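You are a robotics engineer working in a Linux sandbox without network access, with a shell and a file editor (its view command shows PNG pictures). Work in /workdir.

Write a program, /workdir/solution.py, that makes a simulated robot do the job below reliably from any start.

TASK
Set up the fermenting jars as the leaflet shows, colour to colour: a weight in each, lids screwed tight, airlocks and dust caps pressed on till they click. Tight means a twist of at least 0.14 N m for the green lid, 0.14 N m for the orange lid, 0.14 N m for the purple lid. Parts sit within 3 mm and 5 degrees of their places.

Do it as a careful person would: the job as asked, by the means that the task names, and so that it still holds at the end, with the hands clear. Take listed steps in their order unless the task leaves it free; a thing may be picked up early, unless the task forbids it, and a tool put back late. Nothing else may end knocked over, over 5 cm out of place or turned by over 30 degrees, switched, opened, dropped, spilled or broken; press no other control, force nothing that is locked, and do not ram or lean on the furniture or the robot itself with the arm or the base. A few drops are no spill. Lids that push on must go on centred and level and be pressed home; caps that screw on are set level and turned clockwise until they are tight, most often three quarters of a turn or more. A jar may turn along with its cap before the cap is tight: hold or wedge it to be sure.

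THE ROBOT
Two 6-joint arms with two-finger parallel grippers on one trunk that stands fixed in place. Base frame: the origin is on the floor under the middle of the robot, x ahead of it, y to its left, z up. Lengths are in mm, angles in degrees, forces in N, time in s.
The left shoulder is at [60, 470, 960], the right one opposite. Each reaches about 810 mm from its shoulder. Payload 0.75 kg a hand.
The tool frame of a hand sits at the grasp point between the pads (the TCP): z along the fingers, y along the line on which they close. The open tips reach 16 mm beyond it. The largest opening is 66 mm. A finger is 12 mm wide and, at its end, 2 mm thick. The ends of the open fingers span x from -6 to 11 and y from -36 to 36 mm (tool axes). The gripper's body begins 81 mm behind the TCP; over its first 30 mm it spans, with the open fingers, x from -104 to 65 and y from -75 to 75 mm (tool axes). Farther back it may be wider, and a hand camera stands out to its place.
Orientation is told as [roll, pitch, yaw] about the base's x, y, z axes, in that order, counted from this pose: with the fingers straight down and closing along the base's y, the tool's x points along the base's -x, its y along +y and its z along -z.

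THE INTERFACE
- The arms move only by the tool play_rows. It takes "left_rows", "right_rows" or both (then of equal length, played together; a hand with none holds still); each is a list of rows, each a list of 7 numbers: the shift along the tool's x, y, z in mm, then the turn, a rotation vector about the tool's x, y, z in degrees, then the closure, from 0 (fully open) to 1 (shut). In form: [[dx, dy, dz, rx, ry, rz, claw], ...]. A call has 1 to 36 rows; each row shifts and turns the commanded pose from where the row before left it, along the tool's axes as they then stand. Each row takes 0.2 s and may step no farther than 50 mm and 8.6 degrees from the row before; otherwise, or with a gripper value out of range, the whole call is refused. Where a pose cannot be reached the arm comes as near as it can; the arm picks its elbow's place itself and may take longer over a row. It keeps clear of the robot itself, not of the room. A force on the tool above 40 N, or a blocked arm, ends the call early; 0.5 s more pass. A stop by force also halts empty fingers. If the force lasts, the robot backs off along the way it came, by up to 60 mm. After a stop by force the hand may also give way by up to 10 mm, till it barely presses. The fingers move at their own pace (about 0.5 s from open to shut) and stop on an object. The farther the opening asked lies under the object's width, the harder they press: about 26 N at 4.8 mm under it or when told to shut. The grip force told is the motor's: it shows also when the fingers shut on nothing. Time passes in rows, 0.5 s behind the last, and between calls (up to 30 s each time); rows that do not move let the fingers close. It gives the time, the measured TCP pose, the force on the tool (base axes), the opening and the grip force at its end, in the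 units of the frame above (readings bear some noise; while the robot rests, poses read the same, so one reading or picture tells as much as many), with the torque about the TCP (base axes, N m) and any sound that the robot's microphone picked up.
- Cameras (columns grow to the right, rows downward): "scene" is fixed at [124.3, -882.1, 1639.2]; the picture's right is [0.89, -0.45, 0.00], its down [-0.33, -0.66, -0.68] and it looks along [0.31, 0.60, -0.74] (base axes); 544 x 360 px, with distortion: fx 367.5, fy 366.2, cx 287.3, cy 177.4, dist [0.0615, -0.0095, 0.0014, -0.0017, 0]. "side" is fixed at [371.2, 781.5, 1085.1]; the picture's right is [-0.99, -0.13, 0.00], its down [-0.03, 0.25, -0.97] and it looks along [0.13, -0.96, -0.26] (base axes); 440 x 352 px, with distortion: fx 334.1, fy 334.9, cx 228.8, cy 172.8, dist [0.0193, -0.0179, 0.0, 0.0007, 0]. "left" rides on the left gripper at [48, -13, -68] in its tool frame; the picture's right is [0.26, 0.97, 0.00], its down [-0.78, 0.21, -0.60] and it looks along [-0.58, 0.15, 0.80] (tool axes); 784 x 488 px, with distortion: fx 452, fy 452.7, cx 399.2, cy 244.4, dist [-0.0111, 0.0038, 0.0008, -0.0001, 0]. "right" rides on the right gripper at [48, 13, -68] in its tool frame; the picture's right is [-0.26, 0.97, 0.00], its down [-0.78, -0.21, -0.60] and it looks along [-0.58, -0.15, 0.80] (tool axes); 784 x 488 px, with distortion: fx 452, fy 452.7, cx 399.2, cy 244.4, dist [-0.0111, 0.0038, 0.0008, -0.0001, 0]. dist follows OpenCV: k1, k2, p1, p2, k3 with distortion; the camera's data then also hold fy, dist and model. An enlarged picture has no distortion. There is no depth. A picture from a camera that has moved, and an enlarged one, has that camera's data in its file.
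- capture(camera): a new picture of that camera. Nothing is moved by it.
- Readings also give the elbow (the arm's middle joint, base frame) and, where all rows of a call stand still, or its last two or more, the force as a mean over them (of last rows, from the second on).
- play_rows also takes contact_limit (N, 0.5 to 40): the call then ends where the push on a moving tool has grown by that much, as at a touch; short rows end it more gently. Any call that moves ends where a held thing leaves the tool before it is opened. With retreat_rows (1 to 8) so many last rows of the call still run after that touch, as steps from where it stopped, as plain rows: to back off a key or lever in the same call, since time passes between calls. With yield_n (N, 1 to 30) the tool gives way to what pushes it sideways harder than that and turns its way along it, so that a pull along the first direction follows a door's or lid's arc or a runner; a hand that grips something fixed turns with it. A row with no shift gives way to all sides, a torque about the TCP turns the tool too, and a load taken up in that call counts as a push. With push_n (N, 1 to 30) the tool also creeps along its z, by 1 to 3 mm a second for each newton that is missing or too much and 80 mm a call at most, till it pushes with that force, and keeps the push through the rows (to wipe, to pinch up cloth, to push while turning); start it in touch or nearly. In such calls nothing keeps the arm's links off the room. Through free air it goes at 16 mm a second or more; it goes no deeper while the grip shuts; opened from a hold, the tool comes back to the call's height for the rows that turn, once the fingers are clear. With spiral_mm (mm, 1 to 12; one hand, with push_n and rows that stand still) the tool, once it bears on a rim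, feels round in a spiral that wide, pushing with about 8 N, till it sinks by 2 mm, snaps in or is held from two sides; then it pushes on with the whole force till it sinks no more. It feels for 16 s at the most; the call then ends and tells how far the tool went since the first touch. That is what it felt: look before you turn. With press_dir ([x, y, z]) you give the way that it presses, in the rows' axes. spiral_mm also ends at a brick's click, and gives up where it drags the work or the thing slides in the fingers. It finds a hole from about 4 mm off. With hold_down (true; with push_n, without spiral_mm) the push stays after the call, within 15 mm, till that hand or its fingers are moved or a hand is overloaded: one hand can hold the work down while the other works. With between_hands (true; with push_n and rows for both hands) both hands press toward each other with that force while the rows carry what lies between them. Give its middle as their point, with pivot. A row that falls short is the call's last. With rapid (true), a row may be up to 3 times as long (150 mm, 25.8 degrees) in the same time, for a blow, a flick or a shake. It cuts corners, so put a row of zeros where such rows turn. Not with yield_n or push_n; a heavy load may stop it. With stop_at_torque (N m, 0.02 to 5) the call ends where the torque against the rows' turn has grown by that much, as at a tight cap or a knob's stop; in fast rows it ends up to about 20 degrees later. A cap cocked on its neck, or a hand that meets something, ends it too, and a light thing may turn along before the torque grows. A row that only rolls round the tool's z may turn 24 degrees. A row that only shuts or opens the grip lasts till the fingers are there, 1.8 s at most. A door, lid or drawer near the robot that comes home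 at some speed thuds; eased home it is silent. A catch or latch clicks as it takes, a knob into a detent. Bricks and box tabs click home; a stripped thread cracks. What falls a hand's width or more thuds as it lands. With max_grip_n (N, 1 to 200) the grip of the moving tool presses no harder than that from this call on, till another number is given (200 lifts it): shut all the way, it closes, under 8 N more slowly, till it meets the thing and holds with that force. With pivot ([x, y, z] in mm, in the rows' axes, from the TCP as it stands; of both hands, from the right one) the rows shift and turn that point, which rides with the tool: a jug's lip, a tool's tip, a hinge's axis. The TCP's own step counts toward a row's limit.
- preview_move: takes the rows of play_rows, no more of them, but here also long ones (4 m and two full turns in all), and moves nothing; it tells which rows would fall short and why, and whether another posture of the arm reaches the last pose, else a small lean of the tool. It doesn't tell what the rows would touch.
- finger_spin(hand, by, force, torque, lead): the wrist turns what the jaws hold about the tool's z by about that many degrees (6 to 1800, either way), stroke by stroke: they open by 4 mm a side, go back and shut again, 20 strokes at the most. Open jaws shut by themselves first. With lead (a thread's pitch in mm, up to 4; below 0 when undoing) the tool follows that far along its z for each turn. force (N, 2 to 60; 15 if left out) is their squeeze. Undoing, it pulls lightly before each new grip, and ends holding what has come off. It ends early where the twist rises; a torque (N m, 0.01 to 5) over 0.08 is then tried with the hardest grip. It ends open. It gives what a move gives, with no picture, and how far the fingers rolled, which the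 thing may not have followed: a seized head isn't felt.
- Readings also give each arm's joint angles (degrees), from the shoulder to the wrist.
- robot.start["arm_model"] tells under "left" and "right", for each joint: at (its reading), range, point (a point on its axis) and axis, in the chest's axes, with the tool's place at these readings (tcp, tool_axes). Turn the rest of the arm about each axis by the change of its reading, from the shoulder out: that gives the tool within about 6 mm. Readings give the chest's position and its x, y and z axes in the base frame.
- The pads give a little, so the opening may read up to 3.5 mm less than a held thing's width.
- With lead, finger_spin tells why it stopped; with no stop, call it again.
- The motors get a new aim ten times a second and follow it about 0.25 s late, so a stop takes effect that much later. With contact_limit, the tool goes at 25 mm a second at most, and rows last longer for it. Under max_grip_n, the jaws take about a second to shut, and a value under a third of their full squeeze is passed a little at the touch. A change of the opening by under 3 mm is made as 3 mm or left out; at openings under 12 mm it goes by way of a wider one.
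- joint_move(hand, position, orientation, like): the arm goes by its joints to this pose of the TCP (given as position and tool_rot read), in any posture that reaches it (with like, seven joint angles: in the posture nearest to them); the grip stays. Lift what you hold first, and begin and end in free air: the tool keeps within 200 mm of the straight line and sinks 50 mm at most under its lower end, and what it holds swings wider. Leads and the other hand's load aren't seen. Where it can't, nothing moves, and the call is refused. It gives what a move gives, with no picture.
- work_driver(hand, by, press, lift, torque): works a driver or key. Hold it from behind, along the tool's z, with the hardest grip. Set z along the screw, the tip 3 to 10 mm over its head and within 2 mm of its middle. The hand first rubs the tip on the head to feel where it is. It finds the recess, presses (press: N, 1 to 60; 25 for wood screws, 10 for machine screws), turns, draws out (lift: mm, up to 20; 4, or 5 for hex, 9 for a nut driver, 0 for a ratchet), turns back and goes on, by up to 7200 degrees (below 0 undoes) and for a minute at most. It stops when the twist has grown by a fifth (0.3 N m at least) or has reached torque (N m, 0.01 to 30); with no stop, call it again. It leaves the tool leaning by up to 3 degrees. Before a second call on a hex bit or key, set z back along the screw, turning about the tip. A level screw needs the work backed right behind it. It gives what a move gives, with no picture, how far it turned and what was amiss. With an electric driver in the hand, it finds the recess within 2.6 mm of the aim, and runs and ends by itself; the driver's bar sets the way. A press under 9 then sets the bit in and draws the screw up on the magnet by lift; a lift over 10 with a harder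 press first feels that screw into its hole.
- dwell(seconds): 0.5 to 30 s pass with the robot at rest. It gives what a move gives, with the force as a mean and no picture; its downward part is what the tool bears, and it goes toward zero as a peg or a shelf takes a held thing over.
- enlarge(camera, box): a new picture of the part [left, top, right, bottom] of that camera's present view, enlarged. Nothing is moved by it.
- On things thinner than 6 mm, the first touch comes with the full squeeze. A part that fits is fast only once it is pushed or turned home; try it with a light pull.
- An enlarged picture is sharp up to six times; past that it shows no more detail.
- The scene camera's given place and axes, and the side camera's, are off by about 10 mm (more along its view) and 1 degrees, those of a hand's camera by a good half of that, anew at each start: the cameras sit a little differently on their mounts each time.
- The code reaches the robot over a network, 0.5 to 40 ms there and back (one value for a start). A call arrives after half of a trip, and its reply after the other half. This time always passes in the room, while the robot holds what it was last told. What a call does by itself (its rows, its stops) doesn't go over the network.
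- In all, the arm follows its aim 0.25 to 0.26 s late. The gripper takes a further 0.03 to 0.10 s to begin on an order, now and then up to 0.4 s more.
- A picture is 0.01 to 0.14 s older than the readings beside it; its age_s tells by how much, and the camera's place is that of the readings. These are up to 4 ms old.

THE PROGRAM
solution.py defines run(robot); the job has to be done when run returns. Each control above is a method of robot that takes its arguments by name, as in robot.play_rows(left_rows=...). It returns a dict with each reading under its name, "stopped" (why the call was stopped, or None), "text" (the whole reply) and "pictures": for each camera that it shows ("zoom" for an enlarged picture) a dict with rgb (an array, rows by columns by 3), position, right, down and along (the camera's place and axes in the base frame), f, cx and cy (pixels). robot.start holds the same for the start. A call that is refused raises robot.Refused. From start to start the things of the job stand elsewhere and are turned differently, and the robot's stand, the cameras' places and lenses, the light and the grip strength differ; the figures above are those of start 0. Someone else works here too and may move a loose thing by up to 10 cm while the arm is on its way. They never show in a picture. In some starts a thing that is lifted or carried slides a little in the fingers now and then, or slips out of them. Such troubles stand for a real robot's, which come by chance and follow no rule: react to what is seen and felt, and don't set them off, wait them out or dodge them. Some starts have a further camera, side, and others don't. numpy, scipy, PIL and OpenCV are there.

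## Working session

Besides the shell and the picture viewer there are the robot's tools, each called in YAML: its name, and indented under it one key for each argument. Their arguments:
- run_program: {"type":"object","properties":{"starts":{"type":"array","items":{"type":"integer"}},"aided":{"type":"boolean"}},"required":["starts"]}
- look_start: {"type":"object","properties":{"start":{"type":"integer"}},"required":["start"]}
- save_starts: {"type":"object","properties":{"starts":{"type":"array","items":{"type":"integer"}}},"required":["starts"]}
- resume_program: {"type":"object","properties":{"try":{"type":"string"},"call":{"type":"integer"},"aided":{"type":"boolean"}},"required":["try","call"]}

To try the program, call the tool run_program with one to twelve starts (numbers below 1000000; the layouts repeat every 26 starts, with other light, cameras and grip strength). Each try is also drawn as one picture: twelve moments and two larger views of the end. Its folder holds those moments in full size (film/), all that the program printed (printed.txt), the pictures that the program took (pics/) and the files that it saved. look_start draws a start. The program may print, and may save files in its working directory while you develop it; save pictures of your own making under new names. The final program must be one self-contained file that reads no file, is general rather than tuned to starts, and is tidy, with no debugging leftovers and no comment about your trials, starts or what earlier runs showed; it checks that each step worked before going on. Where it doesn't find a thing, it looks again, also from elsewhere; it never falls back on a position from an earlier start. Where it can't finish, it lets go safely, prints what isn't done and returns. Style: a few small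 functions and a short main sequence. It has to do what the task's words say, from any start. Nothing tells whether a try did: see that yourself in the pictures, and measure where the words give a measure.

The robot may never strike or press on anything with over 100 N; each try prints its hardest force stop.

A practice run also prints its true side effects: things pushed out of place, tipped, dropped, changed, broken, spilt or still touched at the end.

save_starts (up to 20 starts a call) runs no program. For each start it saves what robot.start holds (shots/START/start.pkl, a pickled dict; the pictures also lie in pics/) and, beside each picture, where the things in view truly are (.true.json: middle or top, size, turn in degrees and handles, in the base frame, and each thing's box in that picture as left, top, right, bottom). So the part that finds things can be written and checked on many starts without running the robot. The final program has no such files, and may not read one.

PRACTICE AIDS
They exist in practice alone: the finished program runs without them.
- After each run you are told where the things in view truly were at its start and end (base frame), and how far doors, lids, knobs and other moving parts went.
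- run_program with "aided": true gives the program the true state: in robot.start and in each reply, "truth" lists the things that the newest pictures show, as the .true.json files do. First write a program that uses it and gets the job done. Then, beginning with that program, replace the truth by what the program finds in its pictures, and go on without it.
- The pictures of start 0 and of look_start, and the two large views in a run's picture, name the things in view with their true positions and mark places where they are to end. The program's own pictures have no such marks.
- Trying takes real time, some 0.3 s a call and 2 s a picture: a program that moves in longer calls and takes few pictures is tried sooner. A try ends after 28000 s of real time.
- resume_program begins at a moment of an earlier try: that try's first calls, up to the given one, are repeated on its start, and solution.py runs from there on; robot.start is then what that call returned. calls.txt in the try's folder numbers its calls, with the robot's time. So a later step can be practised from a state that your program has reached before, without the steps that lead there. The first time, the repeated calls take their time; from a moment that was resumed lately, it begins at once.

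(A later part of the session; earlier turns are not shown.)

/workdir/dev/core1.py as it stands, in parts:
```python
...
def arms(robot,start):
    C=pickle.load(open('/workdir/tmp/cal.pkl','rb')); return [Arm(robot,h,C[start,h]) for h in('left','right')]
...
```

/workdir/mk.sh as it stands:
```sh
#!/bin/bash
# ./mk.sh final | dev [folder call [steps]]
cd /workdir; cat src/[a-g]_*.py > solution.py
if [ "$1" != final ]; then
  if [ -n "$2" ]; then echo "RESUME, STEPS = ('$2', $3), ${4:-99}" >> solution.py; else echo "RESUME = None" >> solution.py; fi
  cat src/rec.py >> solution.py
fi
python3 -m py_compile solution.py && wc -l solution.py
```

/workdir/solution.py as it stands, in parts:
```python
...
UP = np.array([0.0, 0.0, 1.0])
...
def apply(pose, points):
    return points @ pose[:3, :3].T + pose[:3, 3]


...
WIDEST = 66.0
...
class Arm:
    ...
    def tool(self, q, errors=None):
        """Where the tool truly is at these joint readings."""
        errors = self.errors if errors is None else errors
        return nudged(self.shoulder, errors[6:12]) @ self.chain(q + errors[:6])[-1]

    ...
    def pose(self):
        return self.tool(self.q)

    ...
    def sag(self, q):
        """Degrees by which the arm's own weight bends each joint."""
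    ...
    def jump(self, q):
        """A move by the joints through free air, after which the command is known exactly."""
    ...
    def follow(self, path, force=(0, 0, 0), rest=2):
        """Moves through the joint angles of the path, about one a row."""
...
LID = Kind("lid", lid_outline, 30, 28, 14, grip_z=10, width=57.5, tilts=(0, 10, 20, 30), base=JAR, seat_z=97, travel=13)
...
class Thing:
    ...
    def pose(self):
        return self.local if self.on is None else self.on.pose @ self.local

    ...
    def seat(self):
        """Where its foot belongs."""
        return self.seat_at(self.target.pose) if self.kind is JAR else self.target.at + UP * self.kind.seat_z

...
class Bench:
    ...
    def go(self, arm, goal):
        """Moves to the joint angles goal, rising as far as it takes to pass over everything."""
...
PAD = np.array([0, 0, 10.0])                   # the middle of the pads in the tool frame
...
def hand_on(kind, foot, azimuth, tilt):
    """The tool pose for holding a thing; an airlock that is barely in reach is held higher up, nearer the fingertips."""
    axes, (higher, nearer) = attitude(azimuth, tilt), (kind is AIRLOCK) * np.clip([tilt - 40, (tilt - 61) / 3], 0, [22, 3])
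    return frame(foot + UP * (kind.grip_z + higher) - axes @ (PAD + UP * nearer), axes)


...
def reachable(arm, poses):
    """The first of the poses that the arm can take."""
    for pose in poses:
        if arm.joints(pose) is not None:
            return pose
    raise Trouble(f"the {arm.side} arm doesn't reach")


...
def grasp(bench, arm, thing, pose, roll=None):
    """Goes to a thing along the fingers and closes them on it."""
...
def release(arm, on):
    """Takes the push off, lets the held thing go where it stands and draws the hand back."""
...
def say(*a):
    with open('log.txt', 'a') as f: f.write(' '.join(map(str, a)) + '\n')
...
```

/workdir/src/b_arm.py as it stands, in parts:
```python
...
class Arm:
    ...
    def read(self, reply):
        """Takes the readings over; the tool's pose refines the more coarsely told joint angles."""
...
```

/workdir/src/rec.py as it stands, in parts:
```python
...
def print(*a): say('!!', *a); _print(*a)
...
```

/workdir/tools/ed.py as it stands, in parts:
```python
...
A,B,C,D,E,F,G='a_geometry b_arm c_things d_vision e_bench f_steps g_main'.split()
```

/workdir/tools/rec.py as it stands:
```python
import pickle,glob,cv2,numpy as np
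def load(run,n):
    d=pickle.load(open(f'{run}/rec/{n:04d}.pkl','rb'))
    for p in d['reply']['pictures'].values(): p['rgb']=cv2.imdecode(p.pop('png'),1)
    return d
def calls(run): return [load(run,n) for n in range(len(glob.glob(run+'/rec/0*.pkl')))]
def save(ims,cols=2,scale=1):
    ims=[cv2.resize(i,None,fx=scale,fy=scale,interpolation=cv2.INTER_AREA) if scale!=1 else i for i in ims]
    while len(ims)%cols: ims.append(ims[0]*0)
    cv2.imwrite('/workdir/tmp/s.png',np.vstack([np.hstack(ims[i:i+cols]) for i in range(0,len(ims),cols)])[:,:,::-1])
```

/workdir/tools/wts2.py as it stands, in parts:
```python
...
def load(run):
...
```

```bash
cd /workdir; grep -E "^(X|TEXT)" runs/029_start152/log.txt | cut -c1-190
```

```text
X free 8 Mz 0.09 F [5.4, 9.2, 0.9] lag 0.37 z 905.3 yaws (-161.0, 92.0) gap 66.0 None
X free 8 Mz 0.15 F [0.2, -0.1, -0.3] lag 0.52 z 905.1 yaws (-161.0, 92.0) gap 66.0 None
X free 8 Mz 0.12 F [2.9, 3.7, -0.2] lag 0.62 z 905.1 yaws (-161.0, 92.0) gap 66.0 None
X free 8 Mz 0.11 F [7.8, 12.5, 1.0] lag 0.42 z 903.3 yaws (-161.0, 92.0) gap 66.0 None
X free 8 Mz 0.09 F [7.0, 10.3, 2.5] lag 0.19 z 903.4 yaws (-161.0, 92.0) gap 66.0 None
X free -8 Mz -0.11 F [3.9, 5.7, 0.3] lag -0.33 z 903.5 yaws (-161.0, 92.0) gap 66.0 None
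X free -8 Mz -0.11 F [1.1, 1.6, 0.2] lag -0.46 z 903.3 yaws (-161.0, 92.0) gap 66.0 None
X free -8 Mz -0.12 F [0.9, 1.2, -0.5] lag -0.58 z 903.3 yaws (-161.0, 92.0) gap 66.0 None
X free -8 Mz -0.11 F [7.6, 11.2, 2.0] lag -0.19 z 902.8 yaws (-161.0, 92.0) gap 66.0 None
X free -8 Mz -0.1 F [-2.3, -3.8, -0.9] lag -0.53 z 902.8 yaws (-161.0, 92.0) gap 66.0 None
X push 0 Mz 0.05 F [4.9, 6.5, -4.1] lag 0.27 z 863.8 yaws (-169.0, 84.0) gap 58.3 None
X push 0 Mz 0.14 F [-2.4, -3.9, -1.7] lag 0.32 z 864.3 yaws (-177.0, 76.0) gap 58.1 None
X push 0 Mz 0.13 F [-4.4, -7.0, -3.4] lag 0.28 z 864.3 yaws (175.0, 68.0) gap 58.1 None
X push 0 Mz 0.08 F [-8.1, -15.0, -4.5] lag 0.22 z 864.5 yaws (167.0, 60.0) gap 58.1 None
X push 0 Mz 0.2 F [6.0, 7.3, 1.7] lag 0.82 z 864.2 yaws (159.0, 52.0) gap 58.1 None
X push 6 Mz 0.29 F [-1.5, -5.7, 2.4] lag 0.63 z 864.1 yaws (151.0, 44.0) gap 58.1 None
X push 6 Mz 0.29 F [0.2, -1.8, 2.8] lag 0.82 z 864.1 yaws (143.0, 36.0) gap 58.1 None
X push 6 Mz 0.19 F [-8.2, -12.1, 0.0] lag 0.69 z 864.1 yaws (135.0, 28.0) gap 58.1 None
X push 6 Mz 0.29 F [-5.8, -8.8, 4.0] lag 0.68 z 864.1 yaws (127.0, 20.0) gap 58.1 None
X push 6 Mz 0.26 F [-1.7, -3.0, 6.0] lag 0.77 z 864.1 yaws (119.0, 12.0) gap 58.1 None
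X push 12 Mz 0.35 F [-1.6, -2.6, 10.4] lag 0.83 z 863.9 yaws (111.0, 4.0) gap 58.1 None
X push 12 Mz 0.32 F [5.2, 7.5, 13.1] lag 1.02 z 863.8 yaws (103.0, -4.0) gap 58.1 None
X push 12 Mz 0.28 F [3.7, 5.8, 11.5] lag 0.73 z 863.8 yaws (95.0, -12.0) gap 58.1 None
X push 12 Mz 0.27 F [-5.8, -11.2, 9.1] lag 0.9 z 863.8 yaws (87.0, -20.0) gap 58.3 None
X push 12 Mz 0.23 F [-5.4, -9.3, 6.7] lag 0.83 z 863.9 yaws (79.0, -28.0) gap 58.1 None
X push 18 Mz 0.36 F [-5.1, -9.8, 18.2] lag 0.78 z 863.7 yaws (71.0, -36.0) gap 58.1 None
X push 18 Mz 0.24 F [-2.9, -6.1, 14.8] lag 0.79 z 863.7 yaws (63.0, -44.0) gap 58.1 None
X push 18 Mz 0.41 F [3.8, 3.4, 20.8] lag 1.1 z 863.5 yaws (55.0, -52.0) gap 58.1 None
X push 18 Mz 0.36 F [-4.3, -6.5, 15.2] lag 1.11 z 863.5 yaws (47.0, -60.0) gap 58.1 None
X push 18 Mz 0.52 F [2.9, 2.8, 20.2] lag 1.11 z 863.5 yaws (39.0, -68.0) gap 58.1 None
X push 22 Mz 0.31 F [6.0, 7.8, 18.8] lag 0.96 z 863.6 yaws (31.0, -76.0) gap 58.1 None
X push 22 Mz 0.48 F [4.0, 4.3, 27.3] lag 1.15 z 863.4 yaws (23.0, -84.0) gap 58.1 None
X push 22 Mz 0.39 F [0.4, -0.5, 25.5] lag 0.94 z 863.3 yaws (15.0, -92.0) gap 58.1 None
X push 22 Mz 0.58 F [-3.6, -7.0, 24.0] lag 1.29 z 863.5 yaws (7.0, -100.0) gap 58.1 None
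X push 22 Mz 0.4 F [-3.6, -7.8, 20.0] lag 1.03 z 863.5 yaws (-1.0, -108.0) gap 58.1 None
X push 26 Mz 0.39 F [-6.4, -9.9, 22.8] lag 0.87 z 863.4 yaws (-9.0, -116.0) gap 58.1 None
X push 26 Mz 0.3 F [6.9, 10.2, 20.9] lag 0.89 z 863.5 yaws (-17.0, -124.0) gap 58.1 None
X push 26 Mz 0.41 F [-7.9, -13.0, 26.0] lag 1.0 z 862.5 yaws (-25.0, -132.0) gap 57.6 None
X push 26 Mz 0.38 F [5.0, 7.6, 31.4] lag 1.14 z 861.6 yaws (-33.0, -140.0) gap 57.9 None
X push 26 Mz 0.41 F [4.0, 5.8, 27.7] lag 1.06 z 861.3 yaws (-40.0, -148.0) gap 57.4 None
X before Mz 0.04 F [3.5, 4.7, 20.2] lag -0.03 z 863.7 yaws (-40.0, -148.0) gap 58.3 None
X stop 0.06 Mz -0.01 F [6.7, 9.5, 3.5] lag -0.73 z 863.6 yaws (-41.0, -148.0) gap 58.3 stopped in row 3 (right hand): the torque grew by the amount asked; the commanded pose is now the measu
TEXT ["right joints allow a turn about the tool's z of: [340.0, -10.0]", 'stopped in row 3 (right hand): the torque grew by the amount asked; the commanded pose is now the measured one']
X before Mz -0.03 F [-0.5, -1.8, 20.8] lag 0.0 z 863.6 yaws (-41.0, -148.0) gap 58.3 None
X stop 0.1 Mz -0.15 F [-7.5, -12.5, -3.4] lag -0.86 z 863.7 yaws (-42.0, -149.0) gap 58.3 stopped in row 3 (right hand): the torque grew by the amount asked; the commanded pose is now the me
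TEXT ["right joints allow a turn about the tool's z of: [340.0, -10.0]", 'stopped in row 3 (right hand): the torque grew by the amount asked; the commanded pose is now the measured one']
X before Mz 0.05 F [6.1, 7.5, 16.5] lag 0.0 z 863.4 yaws (-42.0, -149.0) gap 58.3 None
X stop 0.13 Mz -0.05 F [-6.6, -11.1, -2.5] lag -2.71 z 863.4 yaws (-44.0, -151.0) gap 58.3 stopped in row 4 (right hand): the torque grew by the amount asked; the commanded pose is now the m
TEXT ["right joints allow a turn about the tool's z of: [330.0, -10.0]", 'stopped in row 4 (right hand): the torque grew by the amount asked; the commanded pose is now the measured one']
X before Mz -0.04 F [-6.9, -10.0, 18.6] lag -0.01 z 863.2 yaws (-44.0, -151.0) gap 58.3 None
X stop 0.16 Mz -0.15 F [-5.0, -6.9, -1.4] lag -1.01 z 863.5 yaws (-45.0, -152.0) gap 58.3 stopped in row 4 (right hand): the torque grew by the amount asked; the commanded pose is now the me
TEXT ["right joints allow a turn about the tool's z of: [330.0, -10.0]", 'stopped in row 4 (right hand): the torque grew by the amount asked; the commanded pose is now the measured one']
X before Mz 0.0 F [-1.4, -4.7, 20.1] lag -0.03 z 863.4 yaws (-45.0, -152.0) gap 58.3 None
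X stop 0.19 Mz -0.04 F [-8.1, -13.1, -4.0] lag -1.72 z 863.2 yaws (-46.0, -154.0) gap 57.9 stopped in row 4 (right hand): the torque grew by the amount asked; the commanded pose is now the m
TEXT ["right joints allow a turn about the tool's z of: [330.0, -10.0]", 'stopped in row 4 (right hand): the torque grew by the amount asked; the commanded pose is now the measured one']
X before Mz 0.02 F [5.9, 7.3, 16.1] lag -0.03 z 862.7 yaws (-47.0, -154.0) gap 57.9 None
X stop 0.22 Mz -0.11 F [-8.4, -11.3, -3.4] lag -0.93 z 862.8 yaws (-48.0, -155.0) gap 57.9 stopped in row 4 (right hand): the torque grew by the amount asked; the commanded pose is now the m
TEXT ["right joints allow a turn about the tool's z of: [330.0, -10.0]", 'stopped in row 4 (right hand): the torque grew by the amount asked; the commanded pose is now the measured one']
X before Mz 0.0 F [-4.5, -8.0, 18.1] lag 0.0 z 862.6 yaws (-48.0, -155.0) gap 57.9 None
X stop 0.25 Mz -0.11 F [-6.4, -9.3, -2.9] lag -0.89 z 862.8 yaws (-49.0, -156.0) gap 57.9 stopped in row 4 (right hand): the torque grew by the amount asked; the commanded pose is now the me
TEXT ["right joints allow a turn about the tool's z of: [330.0, -10.0]", 'stopped in row 4 (right hand): the torque grew by the amount asked; the commanded pose is now the measured one']
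X before Mz 0.0 F [-7.6, -12.4, 18.9] lag 0.02 z 862.6 yaws (-49.0, -156.0) gap 57.9 None
X stop 0.3 Mz -0.1 F [-8.5, -14.1, -4.6] lag -1.5 z 862.8 yaws (-50.0, -157.0) gap 57.9 stopped in row 4 (right hand): the torque grew by the amount asked; the commanded pose is now the meas
TEXT ["right joints allow a turn about the tool's z of: [330.0, -20.0]", 'stopped in row 4 (right hand): the torque grew by the amount asked; the commanded pose is now the measured one']
X before Mz 0.05 F [5.5, 8.9, 15.2] lag -0.04 z 862.7 yaws (-50.0, -157.0) gap 57.9 None
X stop 0.1 Mz -0.06 F [-7.7, -11.2, -2.9] lag -0.7 z 862.8 yaws (-51.0, -158.0) gap 57.9 stopped in row 4 (right hand): the torque grew by the amount asked; the commanded pose is now the mea
TEXT ["right joints allow a turn about the tool's z of: [330.0, -20.0]", 'stopped in row 4 (right hand): the torque grew by the amount asked; the commanded pose is now the measured one']
X before Mz -0.02 F [-2.6, -6.4, 19.9] lag -0.01 z 862.7 yaws (-51.0, -158.0) gap 57.6 None
X stop 0.13 Mz -0.13 F [-2.2, -2.8, -0.1] lag -0.75 z 862.6 yaws (-52.0, -159.0) gap 57.6 stopped in row 3 (right hand): the torque grew by the amount asked; the commanded pose is now the me
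TEXT ["right joints allow a turn about the tool's z of: [330.0, -20.0]", 'stopped in row 3 (right hand): the torque grew by the amount asked; the commanded pose is now the measured one']
X before Mz -0.07 F [0.9, 0.1, 18.4] lag -0.0 z 862.5 yaws (-52.0, -159.0) gap 57.6 None
X stop 0.16 Mz -0.09 F [-7.2, -11.4, -3.0] lag -1.09 z 862.7 yaws (-53.0, -160.0) gap 57.6 stopped in row 3 (right hand): the torque grew by the amount asked; the commanded pose is now the m
TEXT ["right joints allow a turn about the tool's z of: [320.0, -20.0]", 'stopped in row 3 (right hand): the torque grew by the amount asked; the commanded pose is now the measured one']
X before Mz -0.04 F [6.6, 9.3, 16.2] lag -0.03 z 862.5 yaws (-53.0, -160.0) gap 57.6 None
X stop 0.19 Mz -0.15 F [-7.6, -9.6, -2.8] lag -1.04 z 862.7 yaws (-54.0, -161.0) gap 57.6 stopped in row 4 (right hand): the torque grew by the amount asked; the commanded pose is now the me
TEXT ["right joints allow a turn about the tool's z of: [320.0, -20.0]", 'stopped in row 4 (right hand): the torque grew by the amount asked; the commanded pose is now the measured one']
X before Mz 0.05 F [-1.2, -3.0, 18.6] lag -0.01 z 862.4 yaws (-54.0, -161.0) gap 57.6 None
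X stop 0.22 Mz -0.1 F [-6.5, -10.1, -3.0] lag -1.1 z 862.7 yaws (-55.0, -162.0) gap 57.6 stopped in row 4 (right hand): the torque grew by the amount asked; the commanded pose is now the mea
TEXT ["right joints allow a turn about the tool's z of: [320.0, -20.0]", 'stopped in row 4 (right hand): the torque grew by the amount asked; the commanded pose is now the measured one']
```

```bash
cd /workdir
cat > tools/tw3.py <<'E'
import sys,re,glob,numpy as np
np.set_printoptions(precision=2,suppress=True,linewidth=200)
out=[]
for f in sorted(glob.glob(f'runs/{sys.argv[1]}_*/log.txt')):
    L=[];Rn=[];Z=[]
    for part in open(f).read().split('== ')[1:]:
        if part.startswith('fit_one lid'):
            m=[(float(z),float(a),float(F),float(b)) for z,a,F,b in re.findall(r"p\[ *[-\d.]+ +[-\d.]+ +([\d.]+) *\].*f\[ *-?0\. +-?0\. +(-\d+)\.\] F(-?\d+) Mz(-?[\d.]+)",part) if float(a)<-10]
            if len(m)>4: L+=[x[3] for x in m[-2:]]; Rn+=[x[3] for x in m[:12]]; Z.append(m[-1][0])
    if L: out.append((np.mean(L),np.mean(Rn),np.mean(Z),f[5:-8],np.array(L)))
out.sort(key=lambda o:o[0])
for o in out[:12]+out[-4:]: print(f'{o[0]:.3f} run {o[1]:.3f} z {o[2]:.1f}',*o[3:])
print(np.corrcoef([o[0] for o in out],[o[1] for o in out])[0,1], np.percentile([o[1] for o in out],[0,50,100]), np.percentile([o[2] for o in out],[0,5,50,100]))
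E
python3 tools/tw3.py '02[4-8]'
```

```text
0.283 run 0.096 z 861.6 024_start63 [0.21 0.34 0.31 0.37 0.19 0.28]
0.288 run 0.103 z 861.7 027_start137 [0.27 0.32 0.22 0.28 0.35 0.29]
0.297 run 0.099 z 860.4 027_start135 [0.21 0.35 0.29 0.3  0.27 0.36]
0.300 run 0.128 z 861.7 024_start74 [0.32 0.29 0.32 0.3  0.29 0.28]
0.302 run 0.117 z 860.9 026_start109 [0.34 0.33 0.3  0.31 0.23 0.3 ]
0.302 run 0.118 z 860.4 026_start113 [0.29 0.28 0.2  0.38 0.35 0.31]
0.302 run 0.134 z 860.9 028_start151 [0.25 0.34 0.19 0.32 0.38 0.33]
0.302 run 0.107 z 858.5 028_start154 [0.3  0.3  0.3  0.37 0.24 0.3 ]
0.303 run 0.124 z 863.6 025_start103 [0.28 0.34 0.23 0.31 0.36 0.3 ]
0.303 run 0.125 z 860.9 027_start143 [0.21 0.28 0.3  0.3  0.38 0.35]
0.305 run 0.088 z 861.4 027_start149 [0.34 0.31 0.31 0.29 0.27 0.31]
0.307 run 0.114 z 861.5 025_start96 [0.29 0.31 0.36 0.28 0.3  0.3 ]
0.360 run 0.132 z 861.2 026_start106 [0.32 0.35 0.38 0.43 0.33 0.35]
0.362 run 0.158 z 862.0 027_start134 [0.31 0.36 0.32 0.41 0.39 0.38]
0.368 run 0.155 z 862.8 028_start147 [0.3  0.34 0.34 0.37 0.38 0.48]
0.375 run 0.148 z 862.1 025_start82 [0.34 0.37 0.33 0.46 0.35 0.4 ]
0.5170264918728237 [0.09 0.12 0.16] [858.47 860.28 861.73 863.63]
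```

```bash
cd /workdir; ./mk.sh dev 028_start152 310 1; cat >> solution.py <<'E'

def fit_one(bench, kind):
    arm = bench.arms[1]; rb = arm.robot
    lid = next(p for p in bench.parts if p.kind is LID and p.done)
    def yaws():
        T = {t['name']: t['yaw'] for t in rb.last.get('truth') or []}
        return T.get('cabbage jar'), T.get('green lid')
    def joints(rise, roll):
        return np.r_[arm.joints(reachable(arm, [hand_on(LID, np.r_[lid.seat[:2], LID.home_z + rise], 0, 0)]))[:5], roll]
    def note(tag):
        r = rb.last
        say('X', tag, 'Mz', r['right_moment'][2], 'F', r['right_contact_force'], 'z', round(arm.pose[2, 3], 1), 'yaws', yaws(), 'gap', arm.gap, (r['stopped'] or '')[:18])
    def now(): return max(apply(arm.pose, PAD)[2] - LID.grip_z - LID.home_z - 0.1, -4)
    def trial(T, push, shut):
        arm.jump(arm.q)
        q = joints(now(), arm.q[5]); arm.follow([q], force=-push * UP); F = rb.last['right_contact_force'][2]; M = rb.last['right_moment'][2]
        r = rb.play_rows(right_rows=[[0, 0, 0, 0, 0, 1.0, shut]] * 12, stop_at_torque=T); arm.read(r); note(f'push {push} ({F}, {M}) stop {T}')
        arm.command = arm.q + arm.sag(arm.q)
        return r['stopped']
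    arm.opening = WIDEST
    bench.go(arm, joints(45, -165))
    for T in (0.02, 0.05, 0.08, 0.11, 0.14):
        if not trial(T, 0, 0): break
    arm.jump(arm.q)
    q = joints(1, -165); grasp(bench, arm, lid, arm.tool(q), q)
    Ts = [0.03, 0.06, 0.09, 0.12, 0.15, 0.18, 0.21, 0.24, 0.27, 0.30, 0.33, 0.36, 0.40, 0.44, 0.48, 0.53, 0.6]
    i = 0
    for push in (0, 6, 12, 18):
        misses = 0
        while i < len(Ts) and misses < 3:
            if trial(Ts[i], push, 1): i += 1
            else: misses += 1
    arm.jump(arm.q)
    release(arm, lid.target)
E
python3 -m py_compile solution.py
```

```text
1695 solution.py
```

resume_program:
  try: "028_start152"
  call: 310
  aided: true

```text
start 152: the program ran to its end; ended at 727 s after 83 calls; force stops 0; side effects: none; picture: runs/030_start152/film.png
truly, at the start (base frame, mm): jar holder middle [632.0, -162.0, 755.0], turned -105.0 degrees; cabbage jar middle [537.0, 162.0, 795.0], turned -93.0 degrees; pickle weight middle [448.0, -67.0, 753.0], turned -60.0 degrees; carrot jar middle [658.0, 145.0, 795.0], turned -106.0 degrees; pickle weight middle [479.0, -138.0, 753.0], turned -105.0 degrees; beetroot jar middle [555.0, 62.0, 795.0], turned -86.0 degrees; pickle weight middle [460.0, -276.0, 753.0], turned -90.0 degrees; green lid middle [458.0, -498.0, 754.0], turned -90.0 degrees; green airlock middle [781.0, -433.0, 782.0], turned -93.0 degrees; green dust cap middle [519.0, 246.0, 749.0], turned -65.0 degrees; orange lid middle [571.0, -376.0, 754.0], turned -85.0 degrees; orange airlock middle [777.0, -498.0, 782.0], turned -93.0 degrees; orange dust cap middle [357.0, -23.0, 749.0], turned -97.0 degrees; purple lid middle [470.0, -367.0, 754.0], turned -54.0 degrees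; purple airlock middle [785.0, -369.0, 782.0], turned -93.0 degrees; purple dust cap middle [417.0, 98.0, 749.0], turned -111.0 degrees
truly, at the end (base frame, mm): jar holder middle [367.0, -81.0, 755.0], turned -91.0 degrees; cabbage jar middle [367.0, 13.0, 801.0], turned 15.0 degrees; pickle weight middle [366.0, -175.0, 841.0], turned 178.0 degrees; carrot jar middle [366.0, -81.0, 801.0], turned -119.0 degrees; pickle weight middle [367.0, -81.0, 841.0], turned -91.0 degrees; beetroot jar middle [365.0, -176.0, 801.0], turned -151.0 degrees; pickle weight middle [368.0, 11.0, 841.0], turned 73.0 degrees; green lid middle [367.0, 13.0, 857.0], turned -92.0 degrees; green airlock middle [781.0, -433.0, 782.0], turned -93.0 degrees; green dust cap middle [519.0, 246.0, 749.0], turned -65.0 degrees; orange lid middle [571.0, -376.0, 754.0], turned -85.0 degrees; orange airlock middle [777.0, -498.0, 782.0], turned -93.0 degrees; orange dust cap middle [480.0, 5.0, 749.0], turned -56.0 degrees; purple lid middle [470.0, -367.0, 754.0], turned -54.0 degrees; purple airlock middle [785.0, -369.0, 782.0], turned -93.0 degrees; purple dust cap middle [418.0, 106.0, 749.0], turned -111.0 degrees
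```

```bash
cd /workdir; grep -E "^(X|TEXT|!!)" runs/030_start152/log.txt | cut -c1-150
```

```text
X push 0 (-2.8, -0.03) stop 0.02 Mz 0.08 F [7.0, 10.8, -0.9] z 899.6 yaws (-161.0, 92.0) gap 66.0 
X push 0 (-1.1, -0.02) stop 0.03 Mz 0.13 F [1.8, 2.1, -5.3] z 862.9 yaws (-173.0, 80.0) gap 57.6 
X push 0 (2.2, 0.02) stop 0.03 Mz -0.06 F [-9.2, -13.2, -3.7] z 862.7 yaws (-180.0, 73.0) gap 57.6 stopped in row 8 (
X push 0 (-1.2, 0.01) stop 0.06 Mz 0.11 F [6.8, 11.0, -3.8] z 862.8 yaws (169.0, 62.0) gap 57.6 
X push 0 (-1.2, 0.04) stop 0.06 Mz -0.02 F [4.4, 7.1, 2.6] z 862.8 yaws (164.0, 57.0) gap 57.6 stopped in row 6 (
X push 0 (-1.9, 0.0) stop 0.09 Mz 0.11 F [-4.9, -7.1, -5.6] z 864.9 yaws (152.0, 45.0) gap 57.4 
X push 6 (2.5, -0.01) stop 0.09 Mz 0.19 F [3.6, 4.0, 6.7] z 862.7 yaws (141.0, 33.0) gap 57.4 
X push 6 (10.0, 0.01) stop 0.09 Mz -0.07 F [-8.0, -12.8, -3.5] z 862.8 yaws (138.0, 31.0) gap 57.4 stopped in row 4 (
X push 6 (-2.0, 0.01) stop 0.12 Mz 0.22 F [7.7, 10.6, 6.5] z 862.6 yaws (127.0, 20.0) gap 57.4 
X push 6 (7.7, -0.01) stop 0.12 Mz 0.03 F [1.1, 2.0, 0.6] z 862.3 yaws (120.0, 13.0) gap 57.4 stopped in row 9 (
X push 6 (2.9, 0.01) stop 0.15 Mz 0.2 F [7.1, 10.8, 8.2] z 862.6 yaws (108.0, 1.0) gap 57.4 
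X push 12 (8.8, -0.02) stop 0.15 Mz -0.01 F [3.5, 6.3, 3.9] z 862.6 yaws (106.0, -1.0) gap 57.4 stopped in row 4 (
X push 12 (9.9, 0.04) stop 0.18 Mz 0.24 F [0.2, -1.1, 8.1] z 862.2 yaws (95.0, -12.0) gap 57.4 
X push 12 (12.4, -0.04) stop 0.18 Mz 0.33 F [2.7, 3.7, 11.8] z 862.4 yaws (84.0, -23.0) gap 57.4 
X push 12 (12.1, -0.02) stop 0.18 Mz 0.32 F [6.5, 8.3, 13.0] z 862.4 yaws (73.0, -34.0) gap 57.4 
X push 18 (13.4, 0.02) stop 0.18 Mz 0.3 F [4.4, 5.2, 16.7] z 862.4 yaws (62.0, -45.0) gap 57.4 
X push 18 (16.1, -0.03) stop 0.18 Mz -0.08 F [4.2, 6.6, 2.2] z 862.2 yaws (60.0, -48.0) gap 57.4 stopped in row 4 (
X push 18 (20.0, 0.04) stop 0.21 Mz -0.11 F [6.2, 10.6, 3.4] z 862.3 yaws (58.0, -49.0) gap 57.4 stopped in row 4 (
X push 18 (11.6, 0.0) stop 0.24 Mz -0.01 F [4.0, 5.8, 3.0] z 862.3 yaws (54.0, -53.0) gap 57.4 stopped in row 6 (
X push 18 (17.1, -0.06) stop 0.27 Mz -0.13 F [3.2, 6.7, 2.9] z 862.2 yaws (43.0, -64.0) gap 57.4 stopped in row 12 
X push 18 (11.0, 0.02) stop 0.3 Mz 0.42 F [5.5, 6.7, 14.7] z 862.1 yaws (32.0, -75.0) gap 57.4 
X push 18 (16.9, -0.06) stop 0.3 Mz -0.02 F [2.6, 5.6, 2.7] z 862.2 yaws (26.0, -81.0) gap 57.4 stopped in row 8 (
X push 18 (16.6, 0.05) stop 0.33 Mz 0.37 F [4.6, 6.4, 14.6] z 862.0 yaws (15.0, -92.0) gap 57.4 
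```

```bash
cd /workdir
cat > tools/tw4.py <<'E'
import sys,re,glob,numpy as np
np.set_printoptions(precision=1,suppress=True,linewidth=200)
out=[]
for f in sorted(glob.glob(f'runs/{sys.argv[1]}_*/log.txt')):
    m=np.array([(float(z),float(F)) for z,F in re.findall(r"p\[ *[-\d.]+ +[-\d.]+ +([\d.]+) *\].*f\[ *-?0\. +-?0\. +-18\.\] F(-?\d+) Mz",open(f).read())])
    if len(m)>10: out.append((m[:,1].mean(),m[:,1].std(),m[:,0].min(),f[5:-8]))
out.sort()
for o in out[:8]+out[-2:]: print(np.array(o[:3]),o[3])
E
python3 tools/tw4.py '02[4-8]'; grep -E "f\[.*-1[28]" runs/028_start154/log.txt | sed -E 's/ +/ /g; s/e\[[^]]*\]//' | sed -n 1,45p | cut -c1-110; cat tools/ed.py; grep -n "twist\|stop" tools/sim.py
```

```text
[ 12.4   5.  854.5] 025_start86
[ 13.7   4.6 857.7] 026_start113
[ 14.    4.4 858.3] 024_start72
[ 14.    3.8 857. ] 028_start154
[ 14.2   4.4 854.7] 028_start145
[ 15.3   3.3 857.1] 026_start109
[ 15.4   3.5 859.7] 024_start63
[ 15.7   4.3 859.2] 027_start141
[ 18.    2.  861.9] 026_start104
[ 18.1   2.  862.5] 027_start130
 #382 669s r follow p[367. 14.3 867.3]  n1 f[ -0. -0. -12.] F9 Mz0.12 g59.1 
 #383 671s r follow p[367.2 14.8 866.9]  n1 f[ -0. -0. -12.] F11 Mz0.12 g59.1 
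 #384 672s r follow p[367.3 14.9 866.6]  n1 f[ -0. -0. -12.] F11 Mz0.07 g59.1 
 #385 674s r follow p[367.6 15. 866.3]  n1 f[ -0. -0. -12.] F11 Mz0.12 g59.1 
 #386 676s r follow p[367.8 15. 866. ]  n1 f[ -0. -0. -12.] F11 Mz0.12 g59.1 
 #387 678s r follow p[368.1 14.4 865.8]  n1 f[ -0. -0. -12.] F11 Mz0.11 g59.1 
 #388 679s r follow p[368.4 14. 865.4]  n1 f[ -0. -0. -12.] F9 Mz0.11 g59.1 
 #389 681s r follow p[368.5 13.8 864.9]  n1 f[ -0. -0. -12.] F10 Mz0.1 g59.1 
 #390 683s r follow p[368.4 13.6 864.6]  n1 f[ -0. -0. -12.] F11 Mz0.08 g59.1 
 #391 684s r follow p[368.2 13.4 864.4]  n1 f[ -0. -0. -12.] F8 Mz0.1 g59.1 
 #392 686s r follow p[367.7 13.4 864. ]  n1 f[ -0. -0. -12.] F9 Mz0.09 g59.1 
 #402 715s r follow p[368.7 13.7 862.4]  n1 f[ -0. -0. -18.] F16 Mz0.08 g58.1 
 #403 716s r follow p[368.4 13.2 859.4]  n1 f[ -0. -0. -18.] F14 Mz0.13 g57.6 
 #404 718s r follow p[368.4 13.2 859.2]  n1 f[ -0. -0. -18.] F12 Mz0.14 g57.6 
 #405 720s r follow p[367.7 12.5 858.7]  n1 f[ -0. -0. -18.] F11 Mz0.11 g57.6 
 #406 722s r follow p[367.2 12.6 858.2]  n1 f[ -0. -0. -18.] F12 Mz0.14 g57.6 
 #407 723s r follow p[366.7 13. 858.2]  n1 f[ -0. -0. -18.] F11 Mz0.12 g57.6 
 #408 725s r follow p[366.7 13.4 857.8]  n1 f[ -0. -0. -18.] F11 Mz0.24 g57.6 
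 #409 727s r follow p[367.1 12.8 857.5]  n1 f[ -0. -0. -18.] F9 Mz0.18 g57.6 
 #410 728s r follow p[367.9 12.5 857.2]  n1 f[ -0. -0. -18.] F5 Mz0.3 g57.6 
 #411 730s r follow p[368.1 13.4 857. ]  n1 f[ -0. -0. -18.] F10 Mz0.3 g57.6 
 #440 788s r follow p[367.5 -81.7 869.1]  n1 f[ -0. -0. -12.] F11 Mz0.12 g59.3 
 #441 790s r follow p[367.5 -81.7 868.7]  n1 f[ -0. -0. -12.] F10 Mz0.08 g59.3 
 #442 792s r follow p[367.5 -82. 868.6]  n1 f[ -0. -0. -12.] F11 Mz0.09 g59.3 
 #443 793s r follow p[367.4 -82. 868.3]  n1 f[ -0. -0. -12.] F12 Mz0.12 g59.3 
 #444 795s r follow p[367.3 -81.7 867.7]  n1 f[ -0. -0. -12.] F10 Mz0.12 g59.3 
 #445 797s r follow p[367.3 -81.6 867.3]  n1 f[ -0. -0. -12.] F14 Mz0.11 g59.3 
 #446 798s r follow p[367.3 -81.6 866.9]  n1 f[ -0. -0. -12.] F10 Mz0.12 g59.3 
 #447 800s r follow p[367.3 -81.5 866.5]  n1 f[ -0. -0. -12.] F10 Mz0.1 g59.3 
 #448 802s r follow p[367.4 -81.3 866.3]  n1 f[ -0. -0. -12.] F10 Mz0.09 g59.3 
 #449 804s r follow p[367.4 -81.3 866. ]  n1 f[ -0. -0. -12.] F11 Mz0.13 g59.3 
 #450 805s r follow p[367.6 -81.3 865.8]  n1 f[ -0. -0. -12.] F11 Mz0.14 g59.3 
 #460 834s r follow p[367.8 -81.6 865.1]  n1 f[ -0. -0. -18.] F18 Mz0.12 g59.3 
 #461 835s r follow p[367.4 -82. 864.7]  n1 f[ -0. -0. -18.] F14 Mz0.11 g59.3 
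 #462 837s r follow p[367.7 -81.7 864. ]  n1 f[ -0. -0. -18.] F18 Mz0.13 g59.3 
 #463 839s r follow p[367.4 -82. 863.6]  n1 f[ -0. -0. -18.] F15 Mz0.11 g59.3 
 #464 840s r follow p[367.6 -81.6 862.7]  n1 f[ -0. -0. -18.] F19 Mz0.15 g59.3 
 #465 842s r follow p[367.3 -81.8 862.2]  n1 f[ -0. -0. -18.] F14 Mz0.15 g59.3 
 #466 844s r follow p[367.8 -81.5 858.8]  n1 f[ -0. -0. -18.] F18 Mz0.3 g59.3 
 #467 846s r follow p[367.5 -82.9 858.2]  n1 f[ -0. -0. -18.] F12 Mz0.37 g59.3 
 #495 898s r follow p[ 367.1 -177.5 869.8]  n1 f[ -0. -0. -12.] F11 Mz0.05 g59.5 
 #496 900s r follow p[ 367. -177.5 869.5]  n1 f[ -0. -0. -12.] F10 Mz0.16 g59.5 
 #497 902s r follow p[ 367.1 -177.4 869.2]  n1 f[ -0. -0. -12.] F11 Mz0.12 g59.5 
 #498 904s r follow p[ 367.1 -177.5 868.9]  n1 f[ -0. -0. -12.] F10 Mz0.16 g59.5 
 #499 905s r follow p[ 367. -177.2 868.5]  n1 f[ -0. -0. -12.] F10 Mz0.11 g59.5 
def sub(f,a,b,cnt=1):
    s=open(f'/workdir/src/{f}.py').read(); assert s.count(a)>=1,(f,a); open(f'/workdir/src/{f}.py','w').write(s.replace(a,b,cnt))
def between(f,a,b,new):
    s=open(f'/workdir/src/{f}.py').read(); i=s.index(a); j=s.index(b,i) if b else len(s); open(f'/workdir/src/{f}.py','w').write(s[:i]+new+s[j:])
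A,B,C,D,E,F,G='a_geometry b_arm c_things d_vision e_bench f_steps g_main'.split()
12:    s.twist=0.3 if s.q[5]>-100 and force[2]<-15 else 0
```

```bash
cd /workdir; cat > tools/tw5.py <<'E'
import sys,re,glob,pickle,numpy as np
for run in sys.argv[1:]:
    f=f'runs/{run}/log.txt'
    for part in open(f).read().split('== ')[1:]:
        if part.startswith('fit_one lid'):
            m=re.findall(r"#(\d+) .*p\[ *[-\d.]+ +[-\d.]+ +([\d.]+) *\].*f\[ *-?0\. +-?0\. +(-1[28])\.\] F(-?\d+) Mz(-?[\d.]+) g([\d.]+)",part)
            if not m: continue
            r=pickle.load(open(f'runs/{run}/rec/{int(m[-1][0]):04d}.pkl','rb'))['reply']
            print(run[-8:],'grip',r['right_grasp_force'],' '.join(f"{float(z)-863:.1f}/{F}/{M[1:]}" for n,z,c,F,M,g in m[9:]))
E
python3 tools/tw5.py 025_start86 026_start113 024_start72 028_start145 026_start109 024_start63 026_start104 028_start152
```

```text
_start86 grip 22.2 4.0/10/.14 3.5/10/.12 1.4/19/.08 0.5/15/.13 0.2/12/.13 -6.4/16/.09 -6.8/9/.11 -7.2/7/.09 -7.5/6/.11 -8.3/4/.23 -8.5/5/.35 -8.5/7/.36
_start86 grip 24.3 2.1/10/.15 1.8/10/.06 2.4/17/.12 1.8/19/.07 1.3/17/.14 0.5/20/.05 -0.1/20/.07 -1.2/18/.1 -2.8/17/.24 -3.7/12/.32 -4.0/10/.21 -6.1/8/.23 -6.2/4/.2 0.2/15/.29 -1.3/17/.26 -1.3/13/.36
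_start86 grip 26.6 2.6/15/.1 1.9/14/.09 0.9/17/.11 0.3/13/.14 -0.4/16/.08 -3.0/17/.17 -2.8/11/.11 -3.2/12/.09 -3.5/6/.23 -3.5/7/.28 -3.6/8/.23 -4.0/8/.22 -3.7/5/.26 0.6/16/.3 0.6/16/.31
start113 grip 27.4 1.4/12/.1 1.2/10/.14 1.3/15/.1 0.9/19/.09 0.5/15/.09 0.1/19/.11 -0.3/20/.11 -0.6/20/.1 -0.9/15/.24 -1.4/19/.29 -1.3/13/.23 -1.9/16/.23 -2.1/15/.27 -0.2/19/.2 -1.2/12/.29 -1.4/15/.28
start113 grip 25.5 3.6/12/.1 3.3/13/.15 -0.3/18/.09 -1.1/17/.13 -1.4/15/.17 -1.8/15/.14 -2.2/15/.12 -2.7/14/.13 -2.7/9/.22 -3.2/13/.27 -3.7/13/.26 -3.9/6/.19 -3.9/7/.18 -2.6/15/.2 -4.5/8/.2 -4.3/8/.23 -4.9/7/.23 -5.0/9/.29 -5.0/10/.21 -5.2/7/.26 -5.2/7/.22 -5.2/5/.23 -5.3/6/.2 -5.2/10/.38
start113 grip 30.0 3.0/13/.07 2.5/13/.14 1.3/10/.08 0.6/18/.17 0.2/18/.1 -0.2/19/.16 -0.6/19/.15 -0.8/19/.17 -1.1/18/.35 -1.2/16/.31
_start72 grip 29.8 2.7/10/.09 2.2/12/.12 1.2/16/.09 0.7/20/.11 0.5/14/.1 0.0/17/.12 -0.1/15/.11 -0.7/18/.13 -0.8/16/.3 -1.3/19/.27 -1.2/15/.23 -1.5/17/.29
_start72 grip 28.8 3.3/12/.17 3.1/9/.16 2.7/14/.11 -0.4/16/.13 -0.6/16/.15 -1.1/18/.15 -1.3/18/.13 -1.5/16/.12 -1.9/16/.36 -1.9/11/.27 -2.2/12/.23 -1.8/12/.47
_start72 grip 29.4 3.3/8/.15 3.1/11/.12 1.6/18/.22 1.1/13/.16 -0.6/17/.12 -0.6/14/.17 -4.0/16/.13 -4.2/8/.14 -4.5/8/.21 -4.4/5/.19 -4.4/5/.24 -4.7/6/.23 -4.4/3/.26 0.7/18/.36 0.6/15/.32
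start145 grip 29.8 4.7/8/.14 4.2/8/.15 0.8/20/.15 -0.1/20/.13 -0.3/15/.13 -6.7/15/.11 -7.1/12/.18 -7.6/8/.14 -7.8/8/.22 -8.3/9/.25 -8.2/4/.24 -8.2/3/.27 -8.3/7/.29 -0.4/14/.33 -1.6/19/.38
start145 grip 32.8 3.2/11/.14 2.9/8/.1 2.4/14/.08 2.0/17/.11 1.6/16/.14 1.1/19/.19 1.1/13/.11 0.6/20/.14 0.2/16/.34 0.0/14/.34
start145 grip 31.6 3.7/10/.15 3.4/10/.12 1.5/14/.12 0.4/19/.13 0.1/15/.12 -0.3/16/.15 -0.8/20/.18 -1.1/15/.13 -1.3/14/.27 -1.5/14/.26 -1.5/14/.32 -1.5/16/.23 -1.7/14/.31
start109 grip 24.1 4.4/10/.11 3.8/7/.12 1.8/17/.13 1.3/17/.07 0.7/14/.06 0.5/16/.14 -0.4/18/.08 -0.8/16/.12 -5.4/17/.24 -5.5/7/.26 -5.8/8/.21 -5.8/9/.35 -5.9/10/.25 -0.2/19/.34 -0.1/12/.33
start109 grip 22.1 3.1/12/.07 2.8/11/.09 2.7/17/.17 2.3/16/.07 0.5/18/.13 -0.4/19/.09 -0.9/18/.13 -2.1/18/.16 -2.6/19/.3 -3.0/15/.31
start109 grip 22.5 3.6/12/.13 3.4/12/.13 0.9/18/.18 0.4/13/.15 -0.4/18/.15 -0.7/15/.15 -1.0/16/.1 -1.3/15/.09 -1.7/16/.34 -2.1/12/.23 -3.2/16/.3
_start63 grip 23.2 3.3/10/.11 3.2/9/.09 2.4/16/.15 1.7/19/.09 1.2/20/.12 0.7/19/.11 0.3/19/.09 0.0/17/.09 -0.5/19/.28 -1.7/18/.25 -1.8/12/.21 -2.9/17/.34
_start63 grip 24.0 4.2/8/.11 3.8/11/.13 3.9/17/.07 3.6/16/.1 3.3/19/.12 3.1/16/.09 2.6/20/.06 2.2/20/.09 2.0/14/.31 1.6/17/.37
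_start63 grip 23.5 3.2/12/.11 2.9/10/.12 1.9/18/.11 1.4/15/.04 -1.5/18/.14 -1.9/14/.09 -2.3/14/.1 -2.6/12/.11 -2.8/10/.18 -3.1/9/.19 -3.2/10/.24 -3.1/6/.27 -3.3/10/.36 -1.1/19/.19 -1.9/15/.27 -2.3/15/.25 -2.5/14/.28 -2.8/12/.19 -3.0/13/.28
start104 grip 33.2 1.5/11/.1 1.2/13/.13 1.2/20/.12 0.9/18/.09 0.2/19/.12 -0.1/20/.14 -0.4/18/.09 -0.6/16/.11 -1.1/22/.37 -0.8/13/.41
start104 grip 32.0 3.7/12/.09 3.5/11/.11 2.1/19/.13 1.7/19/.12 1.3/15/.13 0.5/19/.15 0.1/18/.15 -0.1/18/.14 -0.4/16/.3 -1.1/20/.36
start104 grip 33.1 3.1/12/.17 2.8/12/.21 1.9/21/.14 1.6/20/.12 1.3/17/.11 0.7/17/.09 0.5/17/.08 0.2/16/.1 -0.2/17/.38 -0.5/18/.32
start152 grip 32.6 2.9/10/.13 2.5/9/.17 2.7/21/.14 2.4/18/.16 2.3/20/.12 2.0/14/.14 1.4/20/.12 1.1/15/.1 0.6/21/.24 0.4/19/.34 0.3/19/.37
start152 grip 29.3 4.0/9/.08 3.8/8/.1 3.1/20/.09 2.6/19/.13 2.1/18/.17 1.7/15/.11 1.4/19/.1 1.0/17/.15 0.4/18/.3 -1.6/18/.36
start152 grip 33.0 2.5/8/.15 2.0/8/.14 1.5/18/.12 1.2/18/.16 0.6/18/.11 0.1/18/.09 -0.3/16/.17 -0.6/15/.12 -2.6/15/.3 -2.9/10/.25 -2.9/8/.26 -2.8/7/.25 -3.0/8/.24 -0.8/19/.3 -0.9/15/.25 -0.8/20/.37
```

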